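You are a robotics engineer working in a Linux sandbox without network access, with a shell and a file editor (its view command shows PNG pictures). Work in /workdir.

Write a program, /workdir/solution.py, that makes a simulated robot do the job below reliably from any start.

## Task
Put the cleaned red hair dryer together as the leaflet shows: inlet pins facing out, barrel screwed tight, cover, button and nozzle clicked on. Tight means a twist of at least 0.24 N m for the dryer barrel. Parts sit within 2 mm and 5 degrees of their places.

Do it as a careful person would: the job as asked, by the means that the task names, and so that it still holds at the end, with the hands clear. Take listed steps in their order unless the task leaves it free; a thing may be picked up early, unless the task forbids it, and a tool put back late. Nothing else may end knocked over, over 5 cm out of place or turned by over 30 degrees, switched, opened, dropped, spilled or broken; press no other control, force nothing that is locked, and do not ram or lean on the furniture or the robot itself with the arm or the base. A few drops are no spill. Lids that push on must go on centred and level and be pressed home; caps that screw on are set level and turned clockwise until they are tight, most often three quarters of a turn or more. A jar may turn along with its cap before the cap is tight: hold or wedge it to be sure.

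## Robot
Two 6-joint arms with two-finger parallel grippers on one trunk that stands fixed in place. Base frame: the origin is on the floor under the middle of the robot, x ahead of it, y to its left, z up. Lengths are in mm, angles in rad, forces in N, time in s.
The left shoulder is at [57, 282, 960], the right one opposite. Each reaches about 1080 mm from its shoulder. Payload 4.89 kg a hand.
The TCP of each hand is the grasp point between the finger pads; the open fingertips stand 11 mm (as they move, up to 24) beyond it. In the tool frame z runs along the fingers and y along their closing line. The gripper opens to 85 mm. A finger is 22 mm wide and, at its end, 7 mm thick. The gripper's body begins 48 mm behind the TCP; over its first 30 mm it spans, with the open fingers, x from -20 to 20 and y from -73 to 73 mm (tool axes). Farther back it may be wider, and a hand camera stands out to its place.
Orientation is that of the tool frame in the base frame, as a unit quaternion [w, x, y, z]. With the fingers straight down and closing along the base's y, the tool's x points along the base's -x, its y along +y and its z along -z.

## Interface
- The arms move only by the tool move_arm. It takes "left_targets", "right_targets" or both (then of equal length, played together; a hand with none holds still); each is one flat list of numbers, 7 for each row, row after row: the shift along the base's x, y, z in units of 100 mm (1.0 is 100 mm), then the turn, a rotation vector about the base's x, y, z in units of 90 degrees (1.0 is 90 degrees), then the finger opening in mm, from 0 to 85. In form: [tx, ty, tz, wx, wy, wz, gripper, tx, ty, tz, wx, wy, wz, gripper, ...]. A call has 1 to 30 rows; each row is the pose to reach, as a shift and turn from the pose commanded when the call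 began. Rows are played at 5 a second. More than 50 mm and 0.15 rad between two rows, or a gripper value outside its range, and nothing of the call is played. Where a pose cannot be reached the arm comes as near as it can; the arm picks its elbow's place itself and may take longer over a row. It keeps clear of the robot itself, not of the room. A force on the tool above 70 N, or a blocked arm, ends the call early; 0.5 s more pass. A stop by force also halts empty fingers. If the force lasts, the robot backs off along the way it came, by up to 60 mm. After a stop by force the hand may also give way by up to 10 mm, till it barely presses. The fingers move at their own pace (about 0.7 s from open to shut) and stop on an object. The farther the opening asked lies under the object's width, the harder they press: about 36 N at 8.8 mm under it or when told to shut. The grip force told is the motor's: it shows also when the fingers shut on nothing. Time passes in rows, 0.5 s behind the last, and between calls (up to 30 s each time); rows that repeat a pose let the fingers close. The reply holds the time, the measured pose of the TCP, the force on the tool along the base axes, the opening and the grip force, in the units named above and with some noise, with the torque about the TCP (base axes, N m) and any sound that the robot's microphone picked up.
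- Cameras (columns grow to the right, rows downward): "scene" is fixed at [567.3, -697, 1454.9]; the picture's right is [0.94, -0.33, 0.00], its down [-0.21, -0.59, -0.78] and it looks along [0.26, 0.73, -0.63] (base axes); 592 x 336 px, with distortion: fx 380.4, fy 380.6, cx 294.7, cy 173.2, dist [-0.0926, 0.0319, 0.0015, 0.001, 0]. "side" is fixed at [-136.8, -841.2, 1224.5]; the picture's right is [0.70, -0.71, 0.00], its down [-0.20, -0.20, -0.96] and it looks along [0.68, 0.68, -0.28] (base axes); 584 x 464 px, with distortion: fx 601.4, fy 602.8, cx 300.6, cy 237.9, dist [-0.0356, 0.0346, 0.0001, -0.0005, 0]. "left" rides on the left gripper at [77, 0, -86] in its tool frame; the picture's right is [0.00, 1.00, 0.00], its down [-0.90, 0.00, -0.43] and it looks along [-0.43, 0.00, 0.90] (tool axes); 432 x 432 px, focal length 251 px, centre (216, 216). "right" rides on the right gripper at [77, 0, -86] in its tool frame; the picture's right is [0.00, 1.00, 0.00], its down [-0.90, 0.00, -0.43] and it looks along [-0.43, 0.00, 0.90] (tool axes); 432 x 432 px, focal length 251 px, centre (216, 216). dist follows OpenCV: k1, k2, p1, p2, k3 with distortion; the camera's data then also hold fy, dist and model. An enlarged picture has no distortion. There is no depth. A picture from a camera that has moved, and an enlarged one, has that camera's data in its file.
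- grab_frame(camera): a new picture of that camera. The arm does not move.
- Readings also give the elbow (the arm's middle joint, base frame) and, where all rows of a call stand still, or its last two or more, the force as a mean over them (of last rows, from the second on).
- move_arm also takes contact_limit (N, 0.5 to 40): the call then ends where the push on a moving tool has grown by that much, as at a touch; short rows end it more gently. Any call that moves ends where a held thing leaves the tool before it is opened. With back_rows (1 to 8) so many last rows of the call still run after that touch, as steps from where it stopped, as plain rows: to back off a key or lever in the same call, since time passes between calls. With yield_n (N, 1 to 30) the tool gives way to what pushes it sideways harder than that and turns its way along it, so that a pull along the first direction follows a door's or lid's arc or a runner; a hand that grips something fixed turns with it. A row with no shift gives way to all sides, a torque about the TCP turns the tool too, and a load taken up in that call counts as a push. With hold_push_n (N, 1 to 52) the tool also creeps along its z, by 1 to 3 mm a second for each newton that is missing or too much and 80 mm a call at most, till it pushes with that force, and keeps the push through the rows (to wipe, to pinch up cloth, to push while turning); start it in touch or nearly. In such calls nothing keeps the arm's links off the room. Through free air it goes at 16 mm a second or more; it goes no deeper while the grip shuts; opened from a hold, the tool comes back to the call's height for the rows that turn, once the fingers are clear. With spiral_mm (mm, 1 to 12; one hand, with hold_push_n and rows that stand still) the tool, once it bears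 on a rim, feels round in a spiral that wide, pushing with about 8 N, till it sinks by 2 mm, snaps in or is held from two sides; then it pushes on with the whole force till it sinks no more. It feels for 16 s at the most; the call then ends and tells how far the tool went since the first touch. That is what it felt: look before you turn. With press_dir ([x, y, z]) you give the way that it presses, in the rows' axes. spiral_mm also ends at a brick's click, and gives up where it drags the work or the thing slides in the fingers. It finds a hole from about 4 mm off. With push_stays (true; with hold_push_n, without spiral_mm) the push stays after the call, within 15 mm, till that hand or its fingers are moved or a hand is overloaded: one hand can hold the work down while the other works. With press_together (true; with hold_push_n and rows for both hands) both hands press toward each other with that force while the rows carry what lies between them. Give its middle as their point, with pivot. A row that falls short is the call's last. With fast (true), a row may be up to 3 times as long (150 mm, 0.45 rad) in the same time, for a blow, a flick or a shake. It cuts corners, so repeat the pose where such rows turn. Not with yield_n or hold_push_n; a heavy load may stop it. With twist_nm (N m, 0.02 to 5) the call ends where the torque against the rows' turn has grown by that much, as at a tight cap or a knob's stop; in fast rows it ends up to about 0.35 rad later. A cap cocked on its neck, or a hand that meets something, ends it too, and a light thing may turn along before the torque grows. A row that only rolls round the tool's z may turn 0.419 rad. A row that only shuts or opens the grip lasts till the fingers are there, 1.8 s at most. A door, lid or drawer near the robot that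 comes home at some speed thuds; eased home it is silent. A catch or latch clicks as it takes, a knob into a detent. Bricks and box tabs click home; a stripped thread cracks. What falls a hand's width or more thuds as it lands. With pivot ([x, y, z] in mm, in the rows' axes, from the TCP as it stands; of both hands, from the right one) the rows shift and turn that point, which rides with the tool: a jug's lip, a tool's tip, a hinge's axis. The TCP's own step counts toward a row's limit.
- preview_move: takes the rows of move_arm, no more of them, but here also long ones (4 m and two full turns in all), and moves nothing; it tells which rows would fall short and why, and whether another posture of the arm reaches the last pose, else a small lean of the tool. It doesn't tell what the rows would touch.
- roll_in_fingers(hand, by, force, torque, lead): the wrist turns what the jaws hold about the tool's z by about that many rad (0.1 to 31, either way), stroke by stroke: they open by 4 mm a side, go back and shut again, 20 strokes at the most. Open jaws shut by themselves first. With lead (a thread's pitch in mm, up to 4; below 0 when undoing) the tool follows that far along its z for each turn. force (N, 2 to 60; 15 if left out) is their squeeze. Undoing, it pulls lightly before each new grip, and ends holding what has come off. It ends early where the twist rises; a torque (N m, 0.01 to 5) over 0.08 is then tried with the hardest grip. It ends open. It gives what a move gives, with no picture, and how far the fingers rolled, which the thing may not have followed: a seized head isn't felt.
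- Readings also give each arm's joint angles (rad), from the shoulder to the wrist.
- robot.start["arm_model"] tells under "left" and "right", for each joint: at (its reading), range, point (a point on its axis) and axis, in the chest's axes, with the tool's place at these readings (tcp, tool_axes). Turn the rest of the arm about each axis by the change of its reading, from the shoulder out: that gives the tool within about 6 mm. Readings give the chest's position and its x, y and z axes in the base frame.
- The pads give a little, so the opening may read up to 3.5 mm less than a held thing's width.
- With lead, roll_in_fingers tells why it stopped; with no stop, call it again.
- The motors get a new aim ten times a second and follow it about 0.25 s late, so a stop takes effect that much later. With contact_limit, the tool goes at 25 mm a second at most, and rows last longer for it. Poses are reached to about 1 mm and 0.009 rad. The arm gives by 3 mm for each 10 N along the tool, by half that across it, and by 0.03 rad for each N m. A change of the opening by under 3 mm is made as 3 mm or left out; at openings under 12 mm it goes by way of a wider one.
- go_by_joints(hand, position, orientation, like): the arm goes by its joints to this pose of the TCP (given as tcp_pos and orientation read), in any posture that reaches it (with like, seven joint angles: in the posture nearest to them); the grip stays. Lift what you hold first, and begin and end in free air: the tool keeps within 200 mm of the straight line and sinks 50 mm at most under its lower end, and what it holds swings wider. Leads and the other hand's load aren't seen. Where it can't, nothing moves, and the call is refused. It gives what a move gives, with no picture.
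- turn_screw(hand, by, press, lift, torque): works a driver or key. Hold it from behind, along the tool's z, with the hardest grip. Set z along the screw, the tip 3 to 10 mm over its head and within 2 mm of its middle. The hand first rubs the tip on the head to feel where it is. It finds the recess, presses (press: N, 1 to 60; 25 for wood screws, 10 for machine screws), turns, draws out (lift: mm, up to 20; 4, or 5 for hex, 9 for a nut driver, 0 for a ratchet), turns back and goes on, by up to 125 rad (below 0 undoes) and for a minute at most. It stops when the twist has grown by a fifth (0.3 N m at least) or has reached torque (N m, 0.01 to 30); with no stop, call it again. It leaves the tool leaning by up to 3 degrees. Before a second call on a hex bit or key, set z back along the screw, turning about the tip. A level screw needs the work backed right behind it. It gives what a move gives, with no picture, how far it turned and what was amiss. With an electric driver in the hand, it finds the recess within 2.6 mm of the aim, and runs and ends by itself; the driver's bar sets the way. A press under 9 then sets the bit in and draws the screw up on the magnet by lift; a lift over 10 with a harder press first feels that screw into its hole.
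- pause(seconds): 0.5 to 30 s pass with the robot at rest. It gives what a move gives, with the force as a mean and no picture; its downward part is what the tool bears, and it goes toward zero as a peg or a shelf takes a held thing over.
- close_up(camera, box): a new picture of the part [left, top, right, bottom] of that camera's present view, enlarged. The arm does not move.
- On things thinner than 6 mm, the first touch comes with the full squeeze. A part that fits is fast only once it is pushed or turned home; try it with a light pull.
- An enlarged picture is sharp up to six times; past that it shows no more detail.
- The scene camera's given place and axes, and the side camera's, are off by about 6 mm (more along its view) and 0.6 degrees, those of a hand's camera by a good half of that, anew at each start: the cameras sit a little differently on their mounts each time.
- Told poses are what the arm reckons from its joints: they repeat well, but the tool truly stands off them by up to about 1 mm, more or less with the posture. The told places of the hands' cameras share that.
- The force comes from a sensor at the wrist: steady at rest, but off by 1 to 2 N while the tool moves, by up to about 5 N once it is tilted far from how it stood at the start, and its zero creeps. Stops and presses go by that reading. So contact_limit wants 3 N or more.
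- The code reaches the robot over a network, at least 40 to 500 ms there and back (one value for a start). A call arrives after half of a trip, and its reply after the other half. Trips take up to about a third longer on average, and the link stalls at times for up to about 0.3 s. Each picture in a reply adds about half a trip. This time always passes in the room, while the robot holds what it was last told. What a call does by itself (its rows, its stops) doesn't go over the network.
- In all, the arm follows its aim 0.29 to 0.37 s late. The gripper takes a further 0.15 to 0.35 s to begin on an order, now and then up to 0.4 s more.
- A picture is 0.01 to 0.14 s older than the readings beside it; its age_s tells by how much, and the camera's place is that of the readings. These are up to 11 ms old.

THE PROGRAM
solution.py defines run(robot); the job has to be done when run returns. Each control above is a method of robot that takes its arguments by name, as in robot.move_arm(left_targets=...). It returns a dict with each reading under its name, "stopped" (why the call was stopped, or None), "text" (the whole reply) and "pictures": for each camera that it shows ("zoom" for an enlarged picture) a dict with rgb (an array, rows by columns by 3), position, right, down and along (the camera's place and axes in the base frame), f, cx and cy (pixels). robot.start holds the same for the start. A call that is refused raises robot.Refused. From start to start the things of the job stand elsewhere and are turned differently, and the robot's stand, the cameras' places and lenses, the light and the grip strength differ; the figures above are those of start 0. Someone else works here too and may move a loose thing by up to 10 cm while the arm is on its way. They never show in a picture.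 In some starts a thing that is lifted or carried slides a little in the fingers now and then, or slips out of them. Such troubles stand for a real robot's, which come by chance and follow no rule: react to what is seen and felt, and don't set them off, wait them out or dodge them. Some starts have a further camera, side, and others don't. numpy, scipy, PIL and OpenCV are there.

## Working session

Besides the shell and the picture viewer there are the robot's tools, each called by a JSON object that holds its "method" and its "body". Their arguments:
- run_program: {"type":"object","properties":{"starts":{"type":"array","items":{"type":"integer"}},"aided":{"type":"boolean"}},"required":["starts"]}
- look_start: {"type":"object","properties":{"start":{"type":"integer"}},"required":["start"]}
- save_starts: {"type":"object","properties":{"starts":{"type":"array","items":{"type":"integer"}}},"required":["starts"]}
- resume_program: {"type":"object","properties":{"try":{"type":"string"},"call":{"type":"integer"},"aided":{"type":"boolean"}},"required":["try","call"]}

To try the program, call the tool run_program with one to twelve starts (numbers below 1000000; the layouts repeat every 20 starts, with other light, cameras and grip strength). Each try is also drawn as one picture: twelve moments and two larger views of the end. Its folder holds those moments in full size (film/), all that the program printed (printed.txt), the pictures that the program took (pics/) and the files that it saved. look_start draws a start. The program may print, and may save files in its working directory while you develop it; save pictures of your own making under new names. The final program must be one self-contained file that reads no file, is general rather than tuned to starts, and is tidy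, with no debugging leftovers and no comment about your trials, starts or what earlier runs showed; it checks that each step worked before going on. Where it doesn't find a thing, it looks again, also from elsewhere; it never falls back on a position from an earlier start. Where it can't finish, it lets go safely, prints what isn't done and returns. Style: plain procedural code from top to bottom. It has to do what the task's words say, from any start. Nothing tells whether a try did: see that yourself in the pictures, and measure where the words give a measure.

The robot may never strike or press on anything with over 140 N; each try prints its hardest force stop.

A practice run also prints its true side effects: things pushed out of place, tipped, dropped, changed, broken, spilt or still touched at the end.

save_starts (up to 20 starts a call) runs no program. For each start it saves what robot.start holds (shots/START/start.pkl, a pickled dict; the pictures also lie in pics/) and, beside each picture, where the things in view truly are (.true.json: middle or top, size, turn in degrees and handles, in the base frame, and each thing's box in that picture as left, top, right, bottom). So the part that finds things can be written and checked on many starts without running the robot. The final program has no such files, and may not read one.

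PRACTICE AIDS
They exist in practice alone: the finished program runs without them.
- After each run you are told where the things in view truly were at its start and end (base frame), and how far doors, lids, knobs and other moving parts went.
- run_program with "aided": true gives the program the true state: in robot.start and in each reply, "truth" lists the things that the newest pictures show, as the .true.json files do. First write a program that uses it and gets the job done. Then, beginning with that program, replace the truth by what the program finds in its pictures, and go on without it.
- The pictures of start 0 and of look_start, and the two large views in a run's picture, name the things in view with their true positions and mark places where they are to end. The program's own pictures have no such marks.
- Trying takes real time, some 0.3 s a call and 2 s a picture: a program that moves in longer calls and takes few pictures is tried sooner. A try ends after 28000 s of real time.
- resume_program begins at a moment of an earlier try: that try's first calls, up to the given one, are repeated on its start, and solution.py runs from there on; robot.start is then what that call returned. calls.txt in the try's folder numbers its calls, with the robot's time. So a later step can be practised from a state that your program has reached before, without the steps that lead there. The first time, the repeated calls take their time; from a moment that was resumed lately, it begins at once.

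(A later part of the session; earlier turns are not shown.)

```bash
cd /workdir; for s in 280 283 289 292; do echo == $s; grep -E "TRUE|READY|TASK|RESULT|ok " runs/030_start$s/log.txt | cut -c1-170 | head -50; done
```

```text
== 280
 56    93 TRUE handle cover e0 tilt 21/21 [863.0, -263.0, 755.0]
110   195  TRUE heat switch e0 tilt 0/0 [709.0, -111.0, 758.0]
115   210  TRUE handle cover e0 tilt 21/21 [696.0, -29.0, 755.0]
125   237  READY handle cover e1 tilt 20/21
cover:over ok 0 
138   266 TRUE lint filter e1 tilt 0/0 [691.0, 144.0, 747.0]
192   355  TRUE lint filter e1 tilt 0/0 [679.0, 85.0, 747.0]
200   372  READY lint filter e1 tilt 0/0
filter:over ok 0 
213   399 TRUE dryer motor e1 tilt 0/0 [905.0, 330.0, 770.0]
266   483  TRUE dryer motor e1 tilt 126/127 [900.0, 378.0, 773.0]
285   538  TRUE dryer motor e1 tilt 0/0 [670.0, 378.0, 759.0]
293   555  READY dryer motor e1 tilt 0/0
motor:side ok 1 
306   582 TRUE heater coil e0 tilt 0/0 [883.0, 234.0, 785.0]
359   692  TRUE heater coil e0 tilt 90/90 [689.0, 387.0, 759.0]
379   745  TRUE heater coil e0 tilt 0/0 [684.0, 381.0, 773.0]
387   763  READY heater coil e1 tilt 1/0
coil:side ok 1 
401   797 TRUE heat switch e0 tilt 0/0 [709.0, -111.0, 758.0]
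452   876  TRUE heat switch e1 tilt 91/90 [708.0, -37.0, 752.0]
473   936  TRUE heat switch e1 tilt 0/0 [683.0, -39.0, 758.0]
482   958  READY heat switch e1 tilt 0/0
heatswitch:on ok 1 
495   988 TRUE hair guard e1 tilt 0/0 [809.0, 409.0, 757.0]
546  1072  TRUE lint filter e1 tilt 0/0 [679.0, 85.0, 747.0]
550  1080  TRUE hair guard e1 tilt 0/0 [732.0, 46.0, 757.0]
558  1102  READY hair guard e1 tilt 0/0
guard:beside ok 0 
572  1135 TRUE dryer nozzle e0 tilt 0/0 [913.0, -103.0, 785.0]
624  1222  TRUE dryer nozzle e1 tilt 88/88 [693.0, -137.0, 769.0]
646  1285  TRUE dryer nozzle e1 tilt 0/0 [682.0, -151.0, 773.0]
655  1308  READY dryer nozzle e1 tilt 0/0
nozzle:side ok 1 
== 283
 57   121 TRUE hair guard e1 tilt 0/0 [786.0, 370.0, 757.0]
109   257  TRUE hair guard e2 tilt 0/0 [680.0, -19.0, 745.0]
117   280  READY hair guard e2 tilt 0/0
guard:over ok 0 
130   313 TRUE fan wheel e1 tilt 0/0 [881.0, 365.0, 762.0]
182   418  TRUE fan wheel e1 tilt 0/0 [783.0, 321.0, 762.0]
190   437  READY fan wheel e1 tilt 1/0
wheel:over ok 0 
203   470 TRUE heat sleeve e1 tilt 0/0 [902.0, 96.0, 787.0]
255   575  TRUE heat sleeve e1 tilt 90/90 [683.0, 99.0, 762.0]
275   641  TRUE heat sleeve e0 tilt 0/0 [675.0, 108.0, 775.0]
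283   662  READY heat sleeve e1 tilt 0/0
sleeve:side ok 1 
302   714 TRUE cord inlet e1 tilt 0/0 [811.0, -351.0, 753.0]
358   859  TRUE cord inlet e1 tilt 55/125 [802.0, 70.0, 808.0]
379   920  TRUE cord inlet e1 tilt 0/180 [676.0, 289.0, 753.0]
388   945  READY cord inlet e1 tilt 1/180
inlet:on ok 1 
402   984 TRUE handle cover e1 tilt 0/0 [681.0, -241.0, 749.0]
598  1453  TRUE hair guard e1 tilt 0/0 [680.0, -19.0, 745.0]
971  2288 TRUE cool button e1 tilt 0/0 [868.0, -278.0, 758.0]
1087  2559  TRUE lint filter e1 tilt 0/0 [749.0, 198.0, 759.0]
1091  2571  TRUE cool button e213 tilt 167/88 [681.0, -4.0, 749.0]
1095  2610  TRUE lint filter e1 tilt 0/0 [749.0, 198.0, 759.0]
1177  2799  TRUE lint filter e2 tilt 0/0 [684.0, -139.0, 747.0]
1182  2818  TRUE cool button e134 tilt 175/88 [681.0, -4.0, 749.0]
1186  2858  TRUE lint filter e0 tilt 0/0 [684.0, -139.0, 747.0]
1281  3079  TRUE lint filter e0 tilt 14/14 [680.0, -21.0, 760.0]
1389  3322  TRUE fan wheel e1 tilt 0/0 [783.0, 321.0, 762.0]
1721  4049 TRUE heat sleeve e1 tilt 0/0 [676.0, 109.0, 775.0]
== 289
 56    92 TRUE front grille e1 tilt 0/0 [905.0, -112.0, 762.0]
109   204  TRUE front grille e1 tilt 0/0 [683.0, 144.0, 750.0]
117   222  READY front grille e1 tilt 0/0
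grille:over ok 0 
130   251 TRUE dryer motor e0 tilt 0/0 [905.0, 230.0, 770.0]
182   344  TRUE dryer motor e2 tilt 126/127 [680.0, -20.0, 761.0]
203   407  TRUE dryer motor e1 tilt 0/0 [667.0, 41.0, 759.0]
211   427  READY dryer motor e1 tilt 0/0
motor:over ok 1 
225   464 TRUE heat switch e1 tilt 0/0 [1007.0, -250.0, 758.0]
229   472 TRUE fan switch e1 tilt 0/0 [951.0, -244.0, 770.0]
282   558  TRUE fan switch e1 tilt 90/90 [696.0, -15.0, 752.0]
324   616  TRUE front grille e1 tilt 0/0 [682.0, 145.0, 750.0]
328   624  TRUE fan switch e1 tilt 90/90 [691.0, 83.0, 752.0]
348   679  TRUE fan switch e1 tilt 0/0 [683.0, -19.0, 758.0]
357   700  READY fan switch e1 tilt 0/0
fanswitch:over ok 2 X is no longer under fingers
371   734 TRUE dryer barrel e0 tilt 0/0 [913.0, -20.0, 803.0]
424   820  TRUE dryer barrel e1 tilt 98/98 [676.0, 270.0, 772.0]
473   894  TRUE dryer barrel e1 tilt 98/98 [679.0, 243.0, 772.0]
493   950  TRUE fan switch e1 tilt 0/0 [683.0, -20.0, 758.0]
498   963  TRUE dryer barrel e1 tilt 0/0 [659.0, 57.0, 791.0]
505   978  READY dryer barrel e2 tilt 0/0
barrel:side ok 2 right arm was stopped: stopp
518  1009 TRUE lint filter e1 tilt 0/0 [790.0, 195.0, 759.0]
568  1088  TRUE lint filter e0 tilt 46/46 [756.0, -79.0, 778.0]
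577  1108  READY lint filter e1 tilt 46/46
filter:beside ok 0 
590  1136 TRUE fan wheel e1 tilt 0/0 [961.0, 405.0, 750.0]
641  1232  TRUE fan wheel e1 tilt 0/0 [788.0, 99.0, 820.0]
648  1244  READY fan wheel e1 tilt 1/0
wheel:on ok 0 
661  1271 TRUE heater coil e1 tilt 0/0 [953.0, 101.0, 785.0]
712  1373  TRUE heat sleeve e1 tilt 0/0 [882.0, 62.0, 787.0]
716  1380  TRUE fan wheel e1 tilt 0/0 [867.0, 152.0, 762.0]
720  1389  TRUE heater coil e2 tilt 91/90 [875.0, 104.0, 771.0]
724  1404  TRUE heat sleeve e1 tilt 0/0 [882.0, 62.0, 787.0]
743  1444  TRUE heater coil e2 tilt 91/90 [875.0, 104.0, 771.0]
765  1504  TRUE heater coil e1 tilt 90/90 [688.0, -105.0, 759.0]
785  1562  TRUE heater coil e1 tilt 0/0 [683.0, -103.0, 773.0]
794  1583  READY heater coil e1 tilt 0/0
coil:beside ok 3 
== 292
 56    92 TRUE cool button e1 tilt 0/0 [864.0, -192.0, 758.0]
109   196  TRUE cool button e1 tilt 89/88 [793.0, 122.0, 771.0]
151   256  TRUE cool button e1 tilt 89/88 [793.0, 122.0, 771.0]
194   325  TRUE cool button e1 tilt 89/88 [793.0, 122.0, 771.0]
236   385  TRUE cool button e1 tilt 89/88 [793.0, 122.0, 771.0]
278   443  TRUE cool button e1 tilt 89/88 [793.0, 122.0, 771.0]
318   500  TRUE cool button e1 tilt 89/88 [793.0, 122.0, 771.0]
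360   560  TRUE cool button e1 tilt 89/88 [793.0, 122.0, 771.0]
367   582 TRUE handle cover e1 tilt 7/6 [810.0, -269.0, 757.0]
419   692  TRUE dryer barrel e1 tilt 98/98 [891.0, 59.0, 784.0]
423   701  TRUE handle cover e1 tilt 27/27 [820.0, 96.0, 787.0]
443   751  TRUE handle cover e1 tilt 0/0 [653.0, -30.0, 749.0]
451   770  READY handle cover e1 tilt 0/0
cover:on ok 1 
465   802 TRUE hair guard e1 tilt 0/0 [767.0, 400.0, 757.0]
515   902  TRUE heat sleeve e1 tilt 0/0 [685.0, 95.0, 775.0]
700  1284  TRUE hair guard e0 tilt 0/0 [808.0, 169.0, 815.0]
707  1306  READY hair guard e1 tilt 0/0
guard:on ok 3 X is not where it was
720  1337 TRUE dryer motor e1 tilt 0/0 [932.0, 296.0, 770.0]
771  1436  TRUE dryer motor e1 tilt 178/180 [713.0, 81.0, 758.0]
791  1489  TRUE dryer motor e2 tilt 126/126 [773.0, -37.0, 773.0]
811  1546  TRUE handle cover e1 tilt 0/0 [653.0, -30.0, 749.0]
815  1554  TRUE dryer motor e1 tilt 0/0 [771.0, -46.0, 770.0]
824  1577  READY dryer motor e1 tilt 0/0
motor:beside ok 2 
838  1609 TRUE cord inlet e1 tilt 0/0 [694.0, -239.0, 753.0]
893  1699  TRUE cord inlet e1 tilt 0/0 [740.0, 85.0, 765.0]
901  1719  READY cord inlet e1 tilt 1/0
inlet:beside ok 0 
914  1746 TRUE heat sleeve e1 tilt 0/0 [633.0, 40.0, 775.0]
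965  1823  TRUE heat sleeve e1 tilt 90/90 [678.0, 39.0, 762.0]
984  1870  TRUE heat sleeve e1 tilt 0/180 [679.0, 85.0, 775.0]
991  1887  READY heat sleeve e1 tilt 0/180
sleeve:on ok 1 
1005  1917 TRUE fan switch e1 tilt 0/0 [976.0, -252.0, 758.0]
1009  1925 TRUE dryer nozzle e1 tilt 0/0 [1002.0, -185.0, 773.0]
1060  2010  TRUE handle cover e1 tilt 0/0 [640.0, -57.0, 749.0]
1065  2024  TRUE heat sleeve e1 tilt 0/180 [679.0, 84.0, 775.0]
1070  2040  TRUE dryer nozzle e2 tilt 120/120 [702.0, 32.0, 762.0]
1090  2090  TRUE dryer nozzle e2 tilt 120/120 [786.0, 389.0, 774.0]
1110  2140  TRUE dryer nozzle e1 tilt 0/0 [776.0, 396.0, 785.0]
1118  2157  READY dryer nozzle e2 tilt 0/0
nozzle:beside ok 2 
```

```bash
cd /workdir; awk '$1>=396 && $1<=620' runs/030_start283/log.txt | cut -c1-190 | head -70; ls runs/030_start283 | grep -E "^o(4|5)" | head -30
```

```text
397   970 UPSET handle cover side
402   984  pose handle cover [ 681.3 -241.   740.7] z[0. 0. 1.] y-112.1 0.65
402   984 TRUE handle cover e1 tilt 0/0 [681.0, -241.0, 749.0]
402   984 take handle cover right w 36 open 50 tool [ 678.9 -246.9  765.3] z[ 0.13  0.32 -0.94] y-112.1 rest 85 cost 3.4
406  1004  take sees [ 681.4 -241.1  740.5] z[ 0. -0.  1.] y-112.0 0.62
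408  1008  feel 4.0 short 0.3  F [-0.2  0.2 -0.1]
410  1012 stand down
411  1012  held [ 1.9 -0.1 26.2] z[-0.34  0.   -0.94] y0.2 moved [-0.7 -0.1  0.6] 0.4 sure 0.51 w 36.1
414  1026  held [ 2.1 -0.1 26. ] z[-0.34  0.01 -0.94] y0.3 moved [ 0.2  0.  -0.2] 0.2 sure 0.63 w 36.1
415  1030  feel 4.0 short 3.0 [ 229.65 -104.01   49.71] F [ 0.5 -1.1 -2.5]
417  1035 empty right False 50.7
419  1039 survey 0
426  1053    ! move_arm  heard thud, thud
451  1078 search handle cover None 0.0 
451  1078 search handle cover [758.3 -12.6 810.1] z[1.   0.01 0.05] y-88.9 0.34 perched
451  1078 == handle cover
455  1121   pose handle cover [761.7 -11.9 806.5] z[ 0.98 -0.03  0.19] y-90.9 0.23
455  1121 trouble the handle cover is not where it was
455  1121 empty right False 85.1
457  1126 survey 1
489  1164 search handle cover None 0.0 
489  1164 search handle cover [761.8 -11.9 804.2] z[-0.92 -0.01 -0.39] y-79.1 0.35 perched
489  1164 == handle cover
493  1207   pose handle cover [750.6  -3.9 797.7] z[0.91 0.03 0.41] y-73.0 0.15
493  1207 trouble the handle cover is not where it was
493  1207 empty right False 85.1
495  1213 survey 2
527  1252 search handle cover None 0.0 
527  1252 search handle cover [786.5 -17.3 791.4] z[-0.    0.12  0.99] y88.4 0.29 perched
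527  1252 search hair guard [681.9 -15.2 739.3] z[ 0.08 -0.07  0.99] y-0.4 0.35 
527  1252 survey 3
559  1322 search handle cover None 0.0 
559  1322 search handle cover [779.7 -19.4 798. ] z[-0.37  0.06  0.93] y88.6 0.31 perched
559  1322 survey 4
591  1390 search handle cover [940.2 -22.7 755.5] z[ 0.01 -0.04  1.  ] y27.2 0.11 
591  1390 search handle cover [746.8 -31.2 811.3] z[0.91 0.   0.41] y113.4 0.31 perched
591  1390 search dryer barrel [910.6 -20.7 752. ] z[ 0.01 -0.    1.  ] y-8.0 0.42 
591  1390 search lint filter [746.5 197.  755.5] z[0.02 0.   1.  ] y1.7 0.64 
591  1390 search fan switch [ 811.2 -204.9  753.3] z[-0.    0.03  1.  ] y104.0 0.39 
591  1390 search heat switch [ 886.9 -174.6  753.4] z[-0.    0.02  1.  ] y158.6 0.46 
591  1390 search dryer nozzle [1005.7 -287.6  779.4] z[ 0.85  0.18 -0.49] y102.6 0.44 
591  1390 search dryer motor [879.9 225.8 754.4] z[ 0.01 -0.    1.  ] y1.8 0.58 
591  1390 search heater coil [840.5 151.2 753.4] z[-0.  0.  1.] y11.1 0.57 
591  1390 search heat sleeve [673.4 109.3 742.7] z[0. 0. 1.] y2.1 0.67 
591  1390 search hair guard [675.9 -19.1 742.6] z[-0.25 -0.02  0.97] y1.9 0.48 
591  1390 search front grille [ 902.  -112.   753.2] z[ 0.05 -0.01  1.  ] y-0.7 0.49 
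591  1390 search fan wheel [780.9 319.4 751.9] z[0.01 0.02 1.  ] y0.4 0.62 
591  1390 search cord inlet [673.8 288.2 740.9] z[-0.01 -0.01  1.  ] y0.1 0.78 
591  1390 search cool button [ 866.8 -278.3  753.4] z[0. 0. 1.] y-11.8 0.45 
591  1390 == handle cover
595  1434   pose hair guard [680.4 -18.9 740.4] z[0. 0. 1.] y1.0 0.4
598  1453   pose hair guard [680.1 -18.7 740.2] z[0. 0. 1.] y3.4 0.48
598  1453  TRUE hair guard e1 tilt 0/0 [680.0, -19.0, 745.0]
603  1476   pose handle cover [748.1 -31.3 819.9] z[0.96 0.15 0.23] y-65.6 0.09
603  1476 trouble the handle cover is not where it was
603  1476 survey 3
o400_look_handle_cover.jpg
o402_look_handle_cover.jpg
o406_pre.jpg
o411_held_handle_cover.jpg
o414_held_handle_cover.jpg
o453_look_handle_cover.jpg
o455_look_handle_cover.jpg
o491_look_handle_cover.jpg
o493_look_handle_cover.jpg
o593_look_hair_guard.jpg
o595_look_hair_guard.jpg
o598_look_hair_guard.jpg
```

```bash
cd /workdir; awk '$1>=965 && $1<=1300' runs/030_start283/log.txt | cut -c1-190 | head -90; cat dev/off.py | head -70
```

```text
967  2245 search handle cover [940.1 -17.4 755.7] z[-0.08 -0.03  1.  ] y-161.1 0.13 
967  2245 search handle cover [771.  -57.9 828.1] z[-0.97 -0.15 -0.19] y131.4 0.26 perched
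967  2245 search dryer barrel [911.4 -20.3 753.2] z[-0.  0.  1.] y-1.7 0.48 
967  2245 search lint filter [747.8 197.2 753.8] z[ 0. -0.  1.] y-1.9 0.67 
967  2245 search fan switch [ 811.8 -204.   752.1] z[-0.02  0.    1.  ] y104.4 0.47 
967  2245 search heat switch [ 887.6 -173.7  751.8] z[-0.02 -0.01  1.  ] y159.7 0.54 
967  2245 search dryer nozzle [1006.5 -286.9  777.6] z[ 0.86  0.17 -0.48] y103.3 0.44 
967  2245 search dryer motor [881.3 226.2 753.5] z[ 0. -0.  1.] y0.1 0.62 
967  2245 search heater coil [841.8 151.3 752.6] z[-0.  0.  1.] y10.8 0.59 
967  2245 search heat sleeve [674.5 108.7 742.2] z[0. 0. 1.] y3.1 0.64 
967  2245 search hair guard [ 909.2 -112.1  751.7] z[0.19 0.01 0.98] y-0.5 0.3 
967  2245 search front grille [682.9 -21.3 738.8] z[-0.  0.  1.] y10.5 0.39 
967  2245 search fan wheel [782.2 320.  749.1] z[0.01 0.02 1.  ] y0.7 0.61 
967  2245 search cord inlet [674.3 288.2 738.3] z[0.01 0.   1.  ] y0.2 0.69 
967  2245 search cool button [ 868.  -277.9  752. ] z[-0.01  0.    1.  ] y-1.0 0.57 
967  2245 == handle cover
967  2245 trouble the handle cover is not to be seen
967  2245 UPSET cool button beside
971  2288  pose cool button [ 868.3 -278.4  751.6] z[ 0. -0.  1.] y-1.1 0.59
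971  2288  sign [ 0. -0.  1.] 0.014
971  2288 TRUE cool button e1 tilt 0/0 [868.0, -278.0, 758.0]
971  2288 take cool button right w 14 open 28 tool [ 868.3 -278.4  779.2] z[-0.  0. -1.] y178.9 rest 0 cost 0.0
974  2301  take sees [ 868.2 -278.2  751.4] z[-0. -0.  1.] y-2.0 0.54
976  2306  feel 4.0 short 0.2  F [-0.3 -0.5 -0.2]
984  2332 empty right False 85.1
986  2335 survey 0
1018  2374 search handle cover None 0.0 
1018  2374 search handle cover [759.5 -36.  790.9] z[ 0.95 -0.01  0.33] y-94.9 0.27 perched
1018  2374 search cool button [650.6 -20.8 746.2] z[ 1.   -0.01  0.02] y-12.7 0.25 
1018  2374 search cool button [662.7 -14.7 744.5] z[-0.82  0.57 -0.1 ] y-138.2 0.25 perched
1018  2374 survey 1
1050  2443 search handle cover None 0.0 
1050  2443 search handle cover [749.6 -32.  806.6] z[ 0.91 -0.01  0.42] y117.8 0.35 perched
1050  2443 search cool button [659.8 -11.2 746.5] z[-0.15 -0.15  0.98] y39.9 0.17 
1050  2443 search cool button [659.5 -12.9 744.9] z[-0.24 -0.34  0.91] y88.9 0.2 perched
1050  2443 survey 2
1082  2513 search cool button [749.4 198.8 754.4] z[-0.06 -0.02  1.  ] y12.7 0.47 
1082  2513 search dryer barrel [912.5 -20.2 749.9] z[ 0.01 -0.    1.  ] y0.4 0.5 
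1082  2513 search handle cover None 0.0 
1082  2513 search handle cover [773.1 -59.2 828.3] z[-0.97 -0.06 -0.22] y131.9 0.26 perched
1082  2513 search lint filter [747.7 197.5 754.7] z[-0. -0.  1.] y-3.4 0.68 
1082  2513 search fan switch [ 811.4 -203.8  751.8] z[-0.01 -0.01  1.  ] y105.0 0.43 
1082  2513 search heat switch [ 888.  -174.   750.5] z[-0.02 -0.01  1.  ] y160.1 0.5 
1082  2513 search dryer nozzle [1005.5 -287.2  779.6] z[ 0.85  0.17 -0.5 ] y103.6 0.44 
1082  2513 search dryer motor [881.1 226.5 754.3] z[ 0. -0.  1.] y-1.3 0.62 
1082  2513 search heater coil [841.6 151.9 753.6] z[ 0. -0.  1.] y11.0 0.6 
1082  2513 search heat sleeve [674.8 109.7 739.7] z[-0. -0.  1.] y2.4 0.67 
1082  2513 search hair guard [ 908.3 -113.3  752.7] z[ 0.2  -0.02  0.98] y-2.2 0.32 
1082  2513 search front grille [684.6 -17.9 743.9] z[-0.29 -0.06  0.96] y4.3 0.37 
1082  2513 search fan wheel [780.8 320.  754.8] z[0.02 0.01 1.  ] y0.5 0.59 
1082  2513 search cord inlet [674.3 288.7 741.5] z[ 0.   -0.02  1.  ] y-0.2 0.66 
1082  2513 == cool button
1087  2559   pose lint filter [748.9 197.2 752.1] z[0. 0. 1.] y5.3 0.83
1087  2559  TRUE lint filter e1 tilt 0/0 [749.0, 198.0, 759.0]
1091  2571   pose cool button [748.6 198.7 757. ] z[ 0.02 -0.23  0.97] y47.1 0.55
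1091  2571   sign [ 0.02 -0.23  0.97] 0.451
1091  2571  TRUE cool button e213 tilt 167/88 [681.0, -4.0, 749.0]
1095  2610   pose lint filter [748.8 197.6 752.3] z[0. 0. 1.] y-3.3 0.78
1095  2610  TRUE lint filter e1 tilt 0/0 [749.0, 198.0, 759.0]
1095  2610  take lint filter left w 60.6 open 74.6 tool [748.8 197.6 771.9] z[-0. -0. -1.] y176.7 rest 0 cost 1.5
1098  2622   take sees [748.8 197.5 752.4] z[-0.01  0.    1.  ] y-3.4 0.82
1100  2627   feel 4.0 short -0.2  F [ 1.   0.6 -0.2]
1102  2632  stand down
1103  2632   held [-0.4  0.  19.1] z[-0. -0. -1.] y-180.0 moved [ 0.1  0.  -0.4] 0.4 sure 0.8 w 60.8
1106  2643   held [-0.4  0.  19.1] z[-0. -0. -1.] y179.9 moved [-0.  0.  0.] 0.1 sure 0.77 w 60.8
1107  2647   feel 4.0 short 4.0 [ 213.91 -106.14  -10.95] F [1.3 0.2 0.5]
1109  2651 survey 2
1141  2687 search handle cover None 0.0 
1141  2687 search handle cover [770.5 -57.1 831.4] z[-0.97 -0.14 -0.2 ] y133.1 0.29 perched
1141  2687 search cool button [661.9 -17.6 745.8] z[-0.18  0.34  0.92] y-58.8 0.2 
1141  2687 search cool button [664.6 -14.9 745.4] z[-0.9   0.42  0.08] y38.4 0.24 perched
1141  2687 survey 3
1173  2757 search cool button [ 684.4 -139.   744.7] z[-0.17  0.08  0.98] y-17.2 0.5 
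1173  2757 search dryer barrel [912.2 -20.7 751.5] z[0.01 0.   1.  ] y1.1 0.47 
1173  2757 search handle cover None 0.0 
1173  2757 search handle cover [771.5 -27.3 809.9] z[ 0.42 -0.47  0.78] y104.5 0.27 perched
1173  2757 search lint filter [ 683.1 -138.6  738.4] z[-0.01  0.    1.  ] y-2.0 0.55 
1173  2757 search fan switch [ 811.  -204.4  752.6] z[-0.  0.  1.] y104.4 0.52 
1173  2757 search heat switch [ 887.5 -174.   751.6] z[-0.01 -0.01  1.  ] y159.7 0.5 
1173  2757 search dryer nozzle [1005.7 -287.5  778.3] z[ 0.85  0.17 -0.49] y103.1 0.47 
1173  2757 search dryer motor [880.5 226.3 754.9] z[0. 0. 1.] y-0.1 0.59 
1173  2757 search heater coil [841.5 151.4 753.3] z[0. 0. 1.] y11.1 0.53 
1173  2757 search heat sleeve [674.8 109.2 740.9] z[ 0. -0.  1.] y4.2 0.57 
1173  2757 search hair guard [ 906.1 -109.9  751.7] z[0.17 0.03 0.99] y3.0 0.34 
1173  2757 search front grille [673.2 118.5 758.2] z[ 0.58 -0.03 -0.81] y174.7 0.24 
1173  2757 search fan wheel [780.6 319.7 753.8] z[0.03 0.02 1.  ] y0.3 0.55 
1173  2757 search cord inlet [674.7 288.3 743.3] z[-0.03  0.    1.  ] y-0.6 0.7 
1173  2757 == cool button
1177  2799   pose lint filter [ 683.6 -138.3  741.1] z[0. 0. 1.] y-2.6 0.74
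1177  2799  TRUE lint filter e2 tilt 0/0 [684.0, -139.0, 747.0]
# offline helpers
import pickle,glob,time,sys
import os
for f in sorted(glob.glob(os.environ.get('SRC','/workdir/src')+'/*.py')): exec(open(f).read())
np.set_printoptions(precision=2,suppress=True,linewidth=170)
EYES=pickle.load(open('/workdir/dev/eyes.pkl','rb'))
def cook(r,n=None):
    if 'eye' in r:
        v=make_view(dict(rgb=r['rgb'],f=r['f'],cx=r['centre'][0],cy=r['centre'][1]),r['eye']); v['screens']=[(gripper_shape(round(r['width'])),r['tool'])]
    else:
        v=make_view(dict(rgb=r['rgb'],f=r['f'],cx=r['centre'][0],cy=r['centre'][1]),r['tool']@EYES[n,r['hand']][0]); v['screens']=[(gripper_shape(round(r['width'])),r['tool'])]
    v['tool'],v['width']=r['tool'],r['width']; v['tint']=r.get('tint',TINT[r['hand']] if 'TINT' in globals() else 0)
    return v
def load(n): return pickle.load(open(f'/workdir/runs/008_start{n}/data.pkl','rb'))
STARTS=[3,5,6,7,11,12,14,15,18,19]
def draw(items,view,gamma=.75,occl=False):
    im=np.clip(255*(view['rgb']/255)**gamma,0,255).astype(np.uint8).copy()
    for model,pose in items:
        i=outline(model,pose,view['eye'][:3,3]); P=apply(pose,model['points'][i])
        if occl: P=P[~screened(view,P,[it for it in items if it[0] is not model])]
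        for u,v in pixels(view,P): cv2.circle(im,(int(u*4-2),int(v*4-2)),4,(0,255,255),-1,cv2.LINE_AA,2)
    return im
def show(rows,scale=.7,name='m'):
    h=max(i.shape[0] for r in rows for i in r); w=max(i.shape[1] for r in rows for i in r); n=max(len(r) for r in rows)
    pad=lambda i: np.pad(i,((0,h-i.shape[0]),(0,w-i.shape[1]),(0,0)))
    im=np.vstack([np.hstack([pad(i) for i in r]+[np.zeros((h,w,3),np.uint8)]*(n-len(r))) for r in rows]); cv2.imwrite(f'/workdir/pics/{name}.png',cv2.resize(im[...,::-1],None,fx=scale,fy=scale,interpolation=cv2.INTER_AREA))
def fmt(p): return f"{p[:3,3]} z{p[:3,2]} yaw {heading(p[:3,0]):.1f}"
def ck(run,call):
    import gzip
    for k,v in pickle.load(gzip.open(f'/workdir/runs/{run}/ck{call}.pkl.gz','rb')).items():
        globals()[k].clear(); (globals()[k].extend if isinstance(v,list) else globals()[k].update)(v)
def why(hand,start,goal,opening,maps,load=None):
    high=over_loose_parts(maps); lowest=min(start[2,3],goal[2,3])
    for height in [lowest] + [h for h in ROOM["table"] + np.arange(90, 400, 20) if h > lowest]:
        up, over = raised(hand, start, height), raised(hand, goal, height)
        def code(p,m,h):
            a=posture(hand,p)
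            if a is None: return 'X'
            if np.any(a["joints"][:, 2] - 62 < m["arm"][cells(a["joints"])]): return 'A'
            return str(min(9,clearance(hand,p,opening,m,load,h)))
        print(round(height),''.join(code(p,maps,0) for p in sweep(hand,start,up,12)),'|',''.join(code(p,high,16) for p in [up]+sweep(hand,up,over)),'|',''.join(code(p,maps,0) for p in sweep(hand,over,goal,12)))
def rec(run):
    files=sorted(glob.glob(f'/workdir/runs/{run}/pics/*_zoom.png'),key=lambda f:int(f.split('/')[-1].split('_')[0]))
    R=pickle.load(open(f'/workdir/runs/{run}/record.pkl','rb'))
    return {r['call']:dict(r,file=f) for r,f in zip(R[::-1],files[::-1])}
def view_of(run,r): return cook(dict(r,rgb=cv2.imread(r['file'])[...,::-1].copy()))
def state(r):
    WHERE.clear(); WHERE.update(r['WHERE']); HELD.clear(); HELD.update(r['HELD']); ASSEMBLED[:]=r['ASSEMBLED']; ROOM['table']=r['table']
def survey_views(run,R,calls):
    out=[]
    for k in range(0,24,4):
        q=[view_of(run,R[c]) for c in calls[k:k+4]]; first=q[0]
        rgb=np.vstack([np.hstack([v['rgb'] for v in row]) for row in (q[:2],q[2:])])
        view=make_view(dict(rgb=rgb,f=first['f'],cx=first['centre'][0],cy=first['centre'][1]),first['eye'])
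        seam=slice(len(rgb)//2-3,len(rgb)//2+3); view['gx'][:,seam]=view['gy'][seam]=0
        if 'TINT' in globals(): view['tint']=TINT[R[calls[k]]['hand']]=np.median(hues_and_lightness(rgb)[0],(0,1))
        out.append(dict(view,screens=first['screens']))
    return out
def first_survey(run):
    R=rec(run); c0=min(int(f.split('ck')[-1].split('.')[0]) for f in glob.glob(f'/workdir/runs/{run}/ck*'))
    ck(run,c0); views=survey_views(run,R,[c for c in sorted(R) if c<=c0][-24:])
    housing=in_place(['board','sheet',*PARTS])
    for view in views: view["eye"] = WHERE["board"] @ inv(fit(MODELS['board'], WHERE["board"], [view], housing, (3, 2, 1), FLAT)) @ view["eye"]
    return views
```

```bash
cd /workdir; sed -n 412,430p runs/030_start283/calls.txt | cut -c1-250; ls runs/030_start283/pics | awk -F_ '$1>=410 && $1<=428' | head -50
```

```text
412 1020.2 s move_arm
413 1026.4 s move_arm
414 1026.9 s close_up
415 1030.1 s move_arm
416 1032.4 s move_arm
417 1034.6 s move_arm
418 1036.7 s move_arm
419 1039.2 s move_arm
420 1044.4 s move_arm
421 1048.3 s move_arm
422 1048.7 s close_up
423 1049.3 s close_up
424 1050.0 s close_up
425 1050.8 s close_up
426 1053.4 s move_arm
427 1053.8 s close_up
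428 1054.5 s close_up
429 1055.2 s close_up
430 1055.8 s close_up
411_zoom.json
411_zoom.png
415_zoom.json
415_zoom.png
421_zoom.json
421_zoom.png
423_zoom.json
423_zoom.png
426_zoom.json
426_zoom.png
```

```bash
cd /workdir; cat dev/mont.py; ls runs/030_start283/film | head -20; python3 dev/mont.py 3 420 runs/030_start283/o411*.jpg runs/030_start283/o414*.jpg runs/030_start283/pics/421_zoom.png runs/030_start283/pics/423_zoom.png runs/030_start283/pics/426_zoom.png
```

```text
import sys,glob
from PIL import Image, ImageDraw
def mont(files,out,cols=3,size=None,label=True):
    ims=[Image.open(f).convert('RGB') for f in files]
    if size: ims=[im.resize((size,int(size*im.height/im.width)),Image.LANCZOS) for im in ims]
    w=max(i.width for i in ims); h=max(i.height for i in ims)
    rows=(len(ims)+cols-1)//cols
    W=Image.new('RGB',(w*cols,h*rows))
    for k,(im,f) in enumerate(zip(ims,files)):
        if label: ImageDraw.Draw(im).text((2,2),f.split('/')[-1][:-4],fill=(255,255,0))
        W.paste(im,((k%cols)*w,(k//cols)*h))
    W.save(out)
if __name__=='__main__':
    cols=int(sys.argv[1]); size=int(sys.argv[2]) or None
    mont(sys.argv[3:],'/workdir/pics/m.png',cols,size)
00_0s.png
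01_50s.png
02_178s.png
03_313s.png
04_595s.png
05_936s.png
06_1358s.png
07_1694s.png
08_2329s.png
09_2897s.png
10_3832s.png
11_4110s.png
```

View /workdir/pics/m.png

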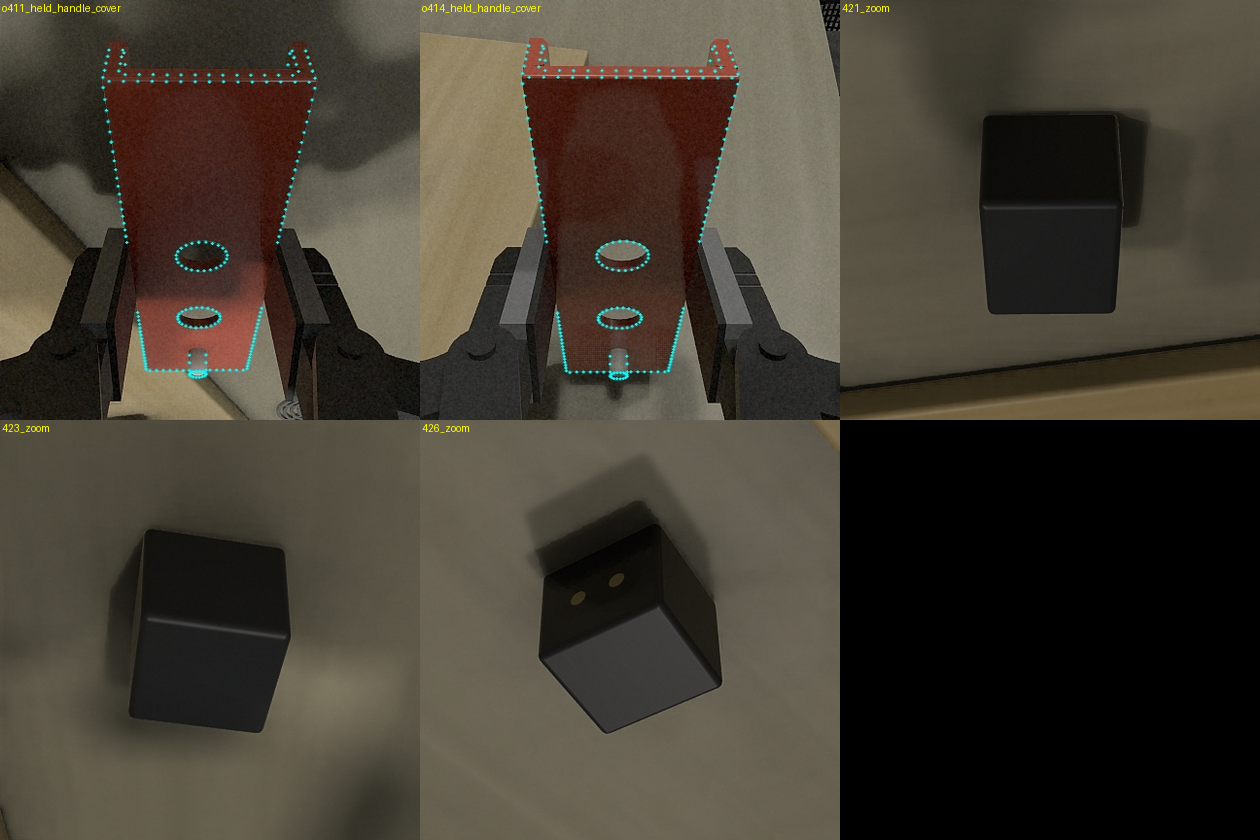

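```bash
cd /workdir; for f in runs/02[4567]_start*/log.txt; do grep -H -n -B4 -A0 "left the tool" $f | grep -E "take |left the tool" | cut -c1-200; done | head -60
```

```text
runs/024_start226/log.txt-29- 59   109  take cord inlet right w 28 open 42 tool [ 687.5 -307.3  782.3] z[-0.  0. -1.] y170.7 rest None cost 0.5
runs/024_start226/log.txt-30- 63   123   take sees [ 687.4 -307.1  739.2] z[0. 0. 1.] y-9.2 0.72
runs/024_start226/log.txt:32: 68   134    ! move_arm stopped in row 10 (right hand): the held thing left the tool; the commanded pose is now the measured one heard thud
runs/024_start226/log.txt:33:the right arm was stopped: stopped in row 10 (right hand): the held thing left the tool; the commanded pose is now the measured one
runs/024_start226/log.txt-73-173   354   take sees [705.1 -24.5 751.6] z[-0.93  0.35 -0.  ] y11.5 0.73
runs/024_start226/log.txt:77:180   374     ! move_arm stopped in row 11 (left hand): the held thing left the tool; the commanded pose is now the measured one heard None
runs/024_start226/log.txt:78:the left arm was stopped: stopped in row 11 (left hand): the held thing left the tool; the commanded pose is now the measured one
runs/024_start233/log.txt-181-418   877  take heat sleeve left w 43.6 open 57.6 tool [851.6 209.  818. ] z[-0. -0. -1.] y171.4 rest None cost 0.1
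runs/024_start233/log.txt-182-421   884   take sees [851.4 209.  751.7] z[ 0. -0.  1.] y19.9 0.68
runs/024_start233/log.txt:184:426   895    ! move_arm stopped in row 8 (left hand): the held thing left the tool; the commanded pose is now the measured one heard thud
runs/024_start233/log.txt:185:the left arm was stopped: stopped in row 8 (left hand): the held thing left the tool; the commanded pose is now the measured one
runs/024_start239/log.txt-37- 85   148   take sees [ 981.2 -225.7  751.6] z[ 0.98  0.17 -0.  ] y100.8 0.72
runs/024_start239/log.txt:41: 91   159     ! move_arm stopped in row 12 (right hand): the held thing left the tool; the commanded pose is now the measured one heard None
runs/024_start239/log.txt:42:the right arm was stopped: stopped in row 12 (right hand): the held thing left the tool; the commanded pose is now the measured one
runs/025_start248/log.txt-66-177   314  take handle cover right w 36 open 50 tool [ 834.1 -245.1  776.3] z[-0.02  0.11 -0.99] y111.7 rest None cost 1.6
runs/025_start248/log.txt-67-180   328   take sees [ 841.1 -260.6  748.5] z[ 0.01 -0.11  0.99] y-68.4 0.7
runs/025_start248/log.txt:69:184   336     ! move_arm stopped in row 4 (right hand): the held thing left the tool; the commanded pose is now the measured one heard None
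runs/025_start248/log.txt:70:the right arm was stopped: stopped in row 4 (right hand): the held thing left the tool; the commanded pose is now the measured one
runs/025_start252/log.txt-154-349   834   take sees [911.3 106.2 790. ] z[-0.52 -0.85 -0.13] y56.8 0.69
runs/025_start252/log.txt:158:355   849     ! move_arm stopped in row 5 (right hand): the held thing left the tool; the commanded pose is now the measured one heard None
runs/025_start252/log.txt:159:the right arm was stopped: stopped in row 5 (right hand): the held thing left the tool; the commanded pose is now the measured one
runs/025_start256/log.txt:114:253   531     ! move_arm stopped in row 2 (left hand): the held thing left the tool; the commanded pose is now the measured one heard None
runs/025_start256/log.txt:115:the left arm was stopped: stopped in row 2 (left hand): the held thing left the tool; the commanded pose is now the measured one
runs/025_start256/log.txt-197-505  1162   take sees [683.  244.8 738.4] z[0. 0. 1.] y-0.7 0.72
runs/025_start256/log.txt:201:511  1172     ! move_arm stopped in row 5 (left hand): the held thing left the tool; the commanded pose is now the measured one heard None
runs/025_start256/log.txt:202:the left arm was stopped: stopped in row 5 (left hand): the held thing left the tool; the commanded pose is now the measured one
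runs/025_start258/log.txt-133-343   632  take hair guard left w 15 open 29 tool [805.5 482.1 781.1] z[-0.02 -0.02 -1.  ] y-87.2 rest 0 cost 1.8
runs/025_start258/log.txt-134-346   643   take sees [805.3 478.5 750.5] z[-0.    0.36  0.93] y-6.8 0.67
runs/025_start258/log.txt:136:350   650     ! move_arm stopped in row 4 (left hand): the held thing left the tool; the commanded pose is now the measured one heard None
runs/025_start258/log.txt:137:the left arm was stopped: stopped in row 4 (left hand): the held thing left the tool; the commanded pose is now the measured one
runs/025_start258/log.txt:149:396   716    ! move_arm stopped in row 1 (left hand): the held thing left the tool; the commanded pose is now the measured one heard None
runs/027_start260/log.txt-101-229   514  take hair guard left w 15 open 29 tool [809.6 408.9 780.2] z[-0. -0. -1.] y-167.1 rest None cost 0.0
runs/027_start260/log.txt-102-232   528   take sees [809.2 408.9 752. ] z[-0.01 -0.    1.  ] y-8.7 0.5
runs/027_start260/log.txt:104:237   538    ! move_arm stopped in row 7 (left hand): the held thing left the tool; the commanded pose is now the measured one heard thud
runs/027_start260/log.txt:105:the left arm was stopped: stopped in row 7 (left hand): the held thing left the tool; the commanded pose is now the measured one
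runs/027_start260/log.txt-198-470  1075   take sees [905.4 -12.5 751.3] z[0. 0. 1.] y-0.3 0.73
runs/027_start260/log.txt:202:476  1087     ! move_arm stopped in row 5 (right hand): the held thing left the tool; the commanded pose is now the measured one heard None
runs/027_start260/log.txt:203:the right arm was stopped: stopped in row 5 (right hand): the held thing left the tool; the commanded pose is now the measured one
runs/027_start269/log.txt-141-308   696  take fan wheel left w 15 open 29 tool [774.3 257.1 788. ] z[-0. -0. -1.] y177.9 rest None cost 0.1
runs/027_start269/log.txt-142-311   707   take sees [773.9 257.1 750.6] z[0.01 0.   1.  ] y-2.4 0.63
runs/027_start269/log.txt:144:316   718    ! move_arm stopped in row 8 (left hand): the held thing left the tool; the commanded pose is now the measured one heard thud
runs/027_start269/log.txt:145:the left arm was stopped: stopped in row 8 (left hand): the held thing left the tool; the commanded pose is now the measured one
runs/027_start279/log.txt-184-418   995  take heat sleeve left w 43.6 open 57.6 tool [683.5 377.  805.9] z[-0. -0. -1.] y-175.6 rest None cost 0.1
runs/027_start279/log.txt-185-420  1000   take sees [683.  376.7 739.6] z[0. 0. 1.] y25.5 0.67
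runs/027_start279/log.txt:187:425  1013    ! move_arm stopped in row 14 (left hand): the held thing left the tool; the commanded pose is now the measured one heard thud
runs/027_start279/log.txt:188:the left arm was stopped: stopped in row 14 (left hand): the held thing left the tool; the commanded pose is now the measured one
```

```bash
cd /workdir; for f in runs/02[4567]_start*/log.txt; do echo "$f: $(grep -vE '^ *[0-9]+ ' $f | cut -c1-60 | tr '\n' '|' | cut -c1-330)"; done
```

```text
runs/024_start151/log.txt: The hair dryer is put together.|
runs/024_start221/log.txt: the right arm has no clear way|the right arm has no clear way|The hair dryer is put together.|
runs/024_start222/log.txt: The hair dryer is put together.|
runs/024_start223/log.txt: The hair dryer is put together.|
runs/024_start226/log.txt: the right arm was stopped: stopped in row 10 (right hand): t|the left arm was stopped: stopped in row 11 (left hand): the|The hair dryer is put together.|
runs/024_start227/log.txt: the fingers did not close on the cool button|there is no free spot for the cool button|there is no free spot for the cool button|the left arm has no clear way|the left arm has no clear way|the left arm has no clear way|the left arm has no clear way|the left arm has no clear way|the left arm has no clear way|the left arm has no c
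runs/024_start233/log.txt: the fan switch is no longer under the fingers|the left arm was stopped: stopped in row 8 (left hand): the |The hair dryer is put together.|
runs/024_start239/log.txt: the right arm was stopped: stopped in row 12 (right hand): t|the left arm has no clear way|the left arm has no clear way|the left arm has no clear way|the left arm has no clear way|the left arm has no clear way|the left arm has no clear way|the left arm has no clear way|the left arm has no clear way|the left arm has no clear way
runs/025_start244/log.txt: the hair guard is not where it was|the hair guard is not where it was|the hair guard is not to be seen|the hair guard is not to be seen|the hair guard is not to be seen|the hair guard is not to be seen|the hair guard is not where it was|the fingers did not close on the hair guard|Not done: hair guard, fan wheel, dryer motor, hea
runs/025_start248/log.txt: the heat switch is no longer under the fingers|the right arm was stopped: stopped in row 4 (right hand): th|The hair dryer is put together.|
runs/025_start249/log.txt: the fingers have no way to take the cool button|the fingers have no way to take the cool button|the fingers have no way to take the cool button|the left arm fell short of its goal|The hair dryer is put together.|
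runs/025_start252/log.txt: the right arm was stopped: stopped in row 5 (right hand): th|something is in the way of the dryer barrel|something is in the way of the dryer barrel|something is in the way of the dryer barrel|The hair dryer is put together.|
runs/025_start254/log.txt: The hair dryer is put together.|
runs/025_start256/log.txt: the left arm was stopped: stopped in row 2 (left hand): the |the hair guard is not where it was|the left arm was stopped: stopped in row 5 (left hand): the |Not done: hair guard, fan wheel, dryer motor, heater coil, h|
runs/025_start257/log.txt: the fingers have no way to take the cool button|the fingers have no way to take the cool button|the fingers have no way to take the cool button|the fingers have no way to take the cool button|the fingers have no way to take the cool button|the fingers have no way to take the cool button|the fingers have no way to take the cool b
runs/025_start258/log.txt: the heat switch is no longer under the fingers|the cool button is no longer under the fingers|the left arm was stopped: stopped in row 4 (left hand): the |the hair guard has slipped out of the fingers|The hair dryer is put together.|
runs/027_start260/log.txt: the left arm was stopped: stopped in row 7 (left hand): the |the right arm was stopped: stopped in row 5 (right hand): th|The hair dryer is put together.|
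runs/027_start264/log.txt: The hair dryer is put together.|
runs/027_start267/log.txt: The hair dryer is put together.|
runs/027_start269/log.txt: the left arm was stopped: stopped in row 8 (left hand): the |The hair dryer is put together.|
runs/027_start272/log.txt: the cool button has swung in the fingers|The hair dryer is put together.|
runs/027_start276/log.txt: the hair guard is not where it was|The hair dryer is put together.|
runs/027_start277/log.txt: The hair dryer is put together.|
runs/027_start279/log.txt: the left arm was stopped: stopped in row 14 (left hand): the|the heat sleeve is not to be seen|the heat sleeve is not to be seen|the heat sleeve is not to be seen|the heat sleeve is not to be seen|the heat sleeve is not to be seen|the heat sleeve is not to be seen|the heat sleeve is not to be seen|the heat sleeve is not to be se
```

```bash
cd /workdir; for s in 280 283 285 289 292 299; do echo == $s; grep -E "LETGO|heard thud" runs/028_start$s/log.txt | cut -c1-130 | head -24; done
```

```text
== 280
 67   122    ! move_arm  heard thud
 68   124  LETGO cord inlet [ 821.4 -100.3  866. ] z[-0. -0.  1.] y148.5
152   273  LETGO fan switch [853.8 -56.9 847.9] z[ 0. -0.  1.] y-0.0
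207   357     ! move_arm  heard thud
208   359     ! move_arm  heard thud, thud
208   359   LETGO dryer nozzle [784.8 -49.6 867.3] z[0.01 0.   1.  ] y106.8
445   728    ! move_arm  heard thud
446   730  LETGO heat switch [727.7 -73.3 866. ] z[0. 0. 1.] y9.6
568   949    ! move_arm  heard thud
569   951  LETGO handle cover [ 859.2 -246.1  882.2] z[ 0.14 -0.3   0.94] y37.0
673  1115    ! move_arm  heard thud
674  1117  LETGO cool button [ 709.2 -200.4  861.6] z[-0.  0.  1.] y-0.5
801  1339  LETGO lint filter [773.8 158.6 878.3] z[-0.  0.  1.] y1.1
== 283
 71   165  LETGO cord inlet [ 801.6 -244.8  865.3] z[-0. -0.  1.] y-82.1
168   389    ! move_arm  heard thud
169   392  LETGO fan switch [ 806.8 -175.3  865.9] z[-0.  0.  1.] y91.3
264   612  LETGO heat switch [826.3 -42.2 865.9] z[0. 0. 1.] y-130.6
384   926  LETGO handle cover [757.7 -63.4 863.5] z[-0.  0.  1.] y-96.7
== 285
 73   128   LETGO cord inlet [ 897.3 -279.4  841.7] z[-0.32 -0.93 -0.18] y68.0
197   386    ! move_arm  heard thud
198   388  LETGO fan switch [ 885.6 -251.3  845.7] z[-0. -0.  1.] y109.8
271   493   LETGO heat switch [833.5 -59.4 836.8] z[-0. -0.  1.] y118.1
== 289
 69   126    ! move_arm  heard thud
 70   128  LETGO cord inlet [ 818.2 -124.   865.5] z[-0.  0.  1.] y-82.3
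149   263    ! move_arm  heard thud
150   265  LETGO fan switch [ 866.8 -130.8  865. ] z[ 0.   -0.01  1.  ] y-179.4
208   349    ! move_arm  heard thud
== 292
 64   111    ! move_arm  heard thud
 65   113    ! move_arm  heard thud
 65   113  LETGO cord inlet [ 721.9 -149.8  845.8] z[0.   0.01 1.  ] y137.1
== 299
110   192  LETGO cord inlet [ 748.  -254.2  791. ] z[-0.  0.  1.] y70.3
186   330   LETGO fan switch [845.4 -61.4 851.3] z[ 0.24  0.96 -0.13] y-99.5
269   482   LETGO heat sleeve [772.5 116.5 827.2] z[ 0. -0.  1.] y7.8
320   574     ! move_arm  heard thud
321   576   LETGO dryer nozzle [739.3 -15.5 858.8] z[ 0.   -0.01  1.  ] y147.6
```

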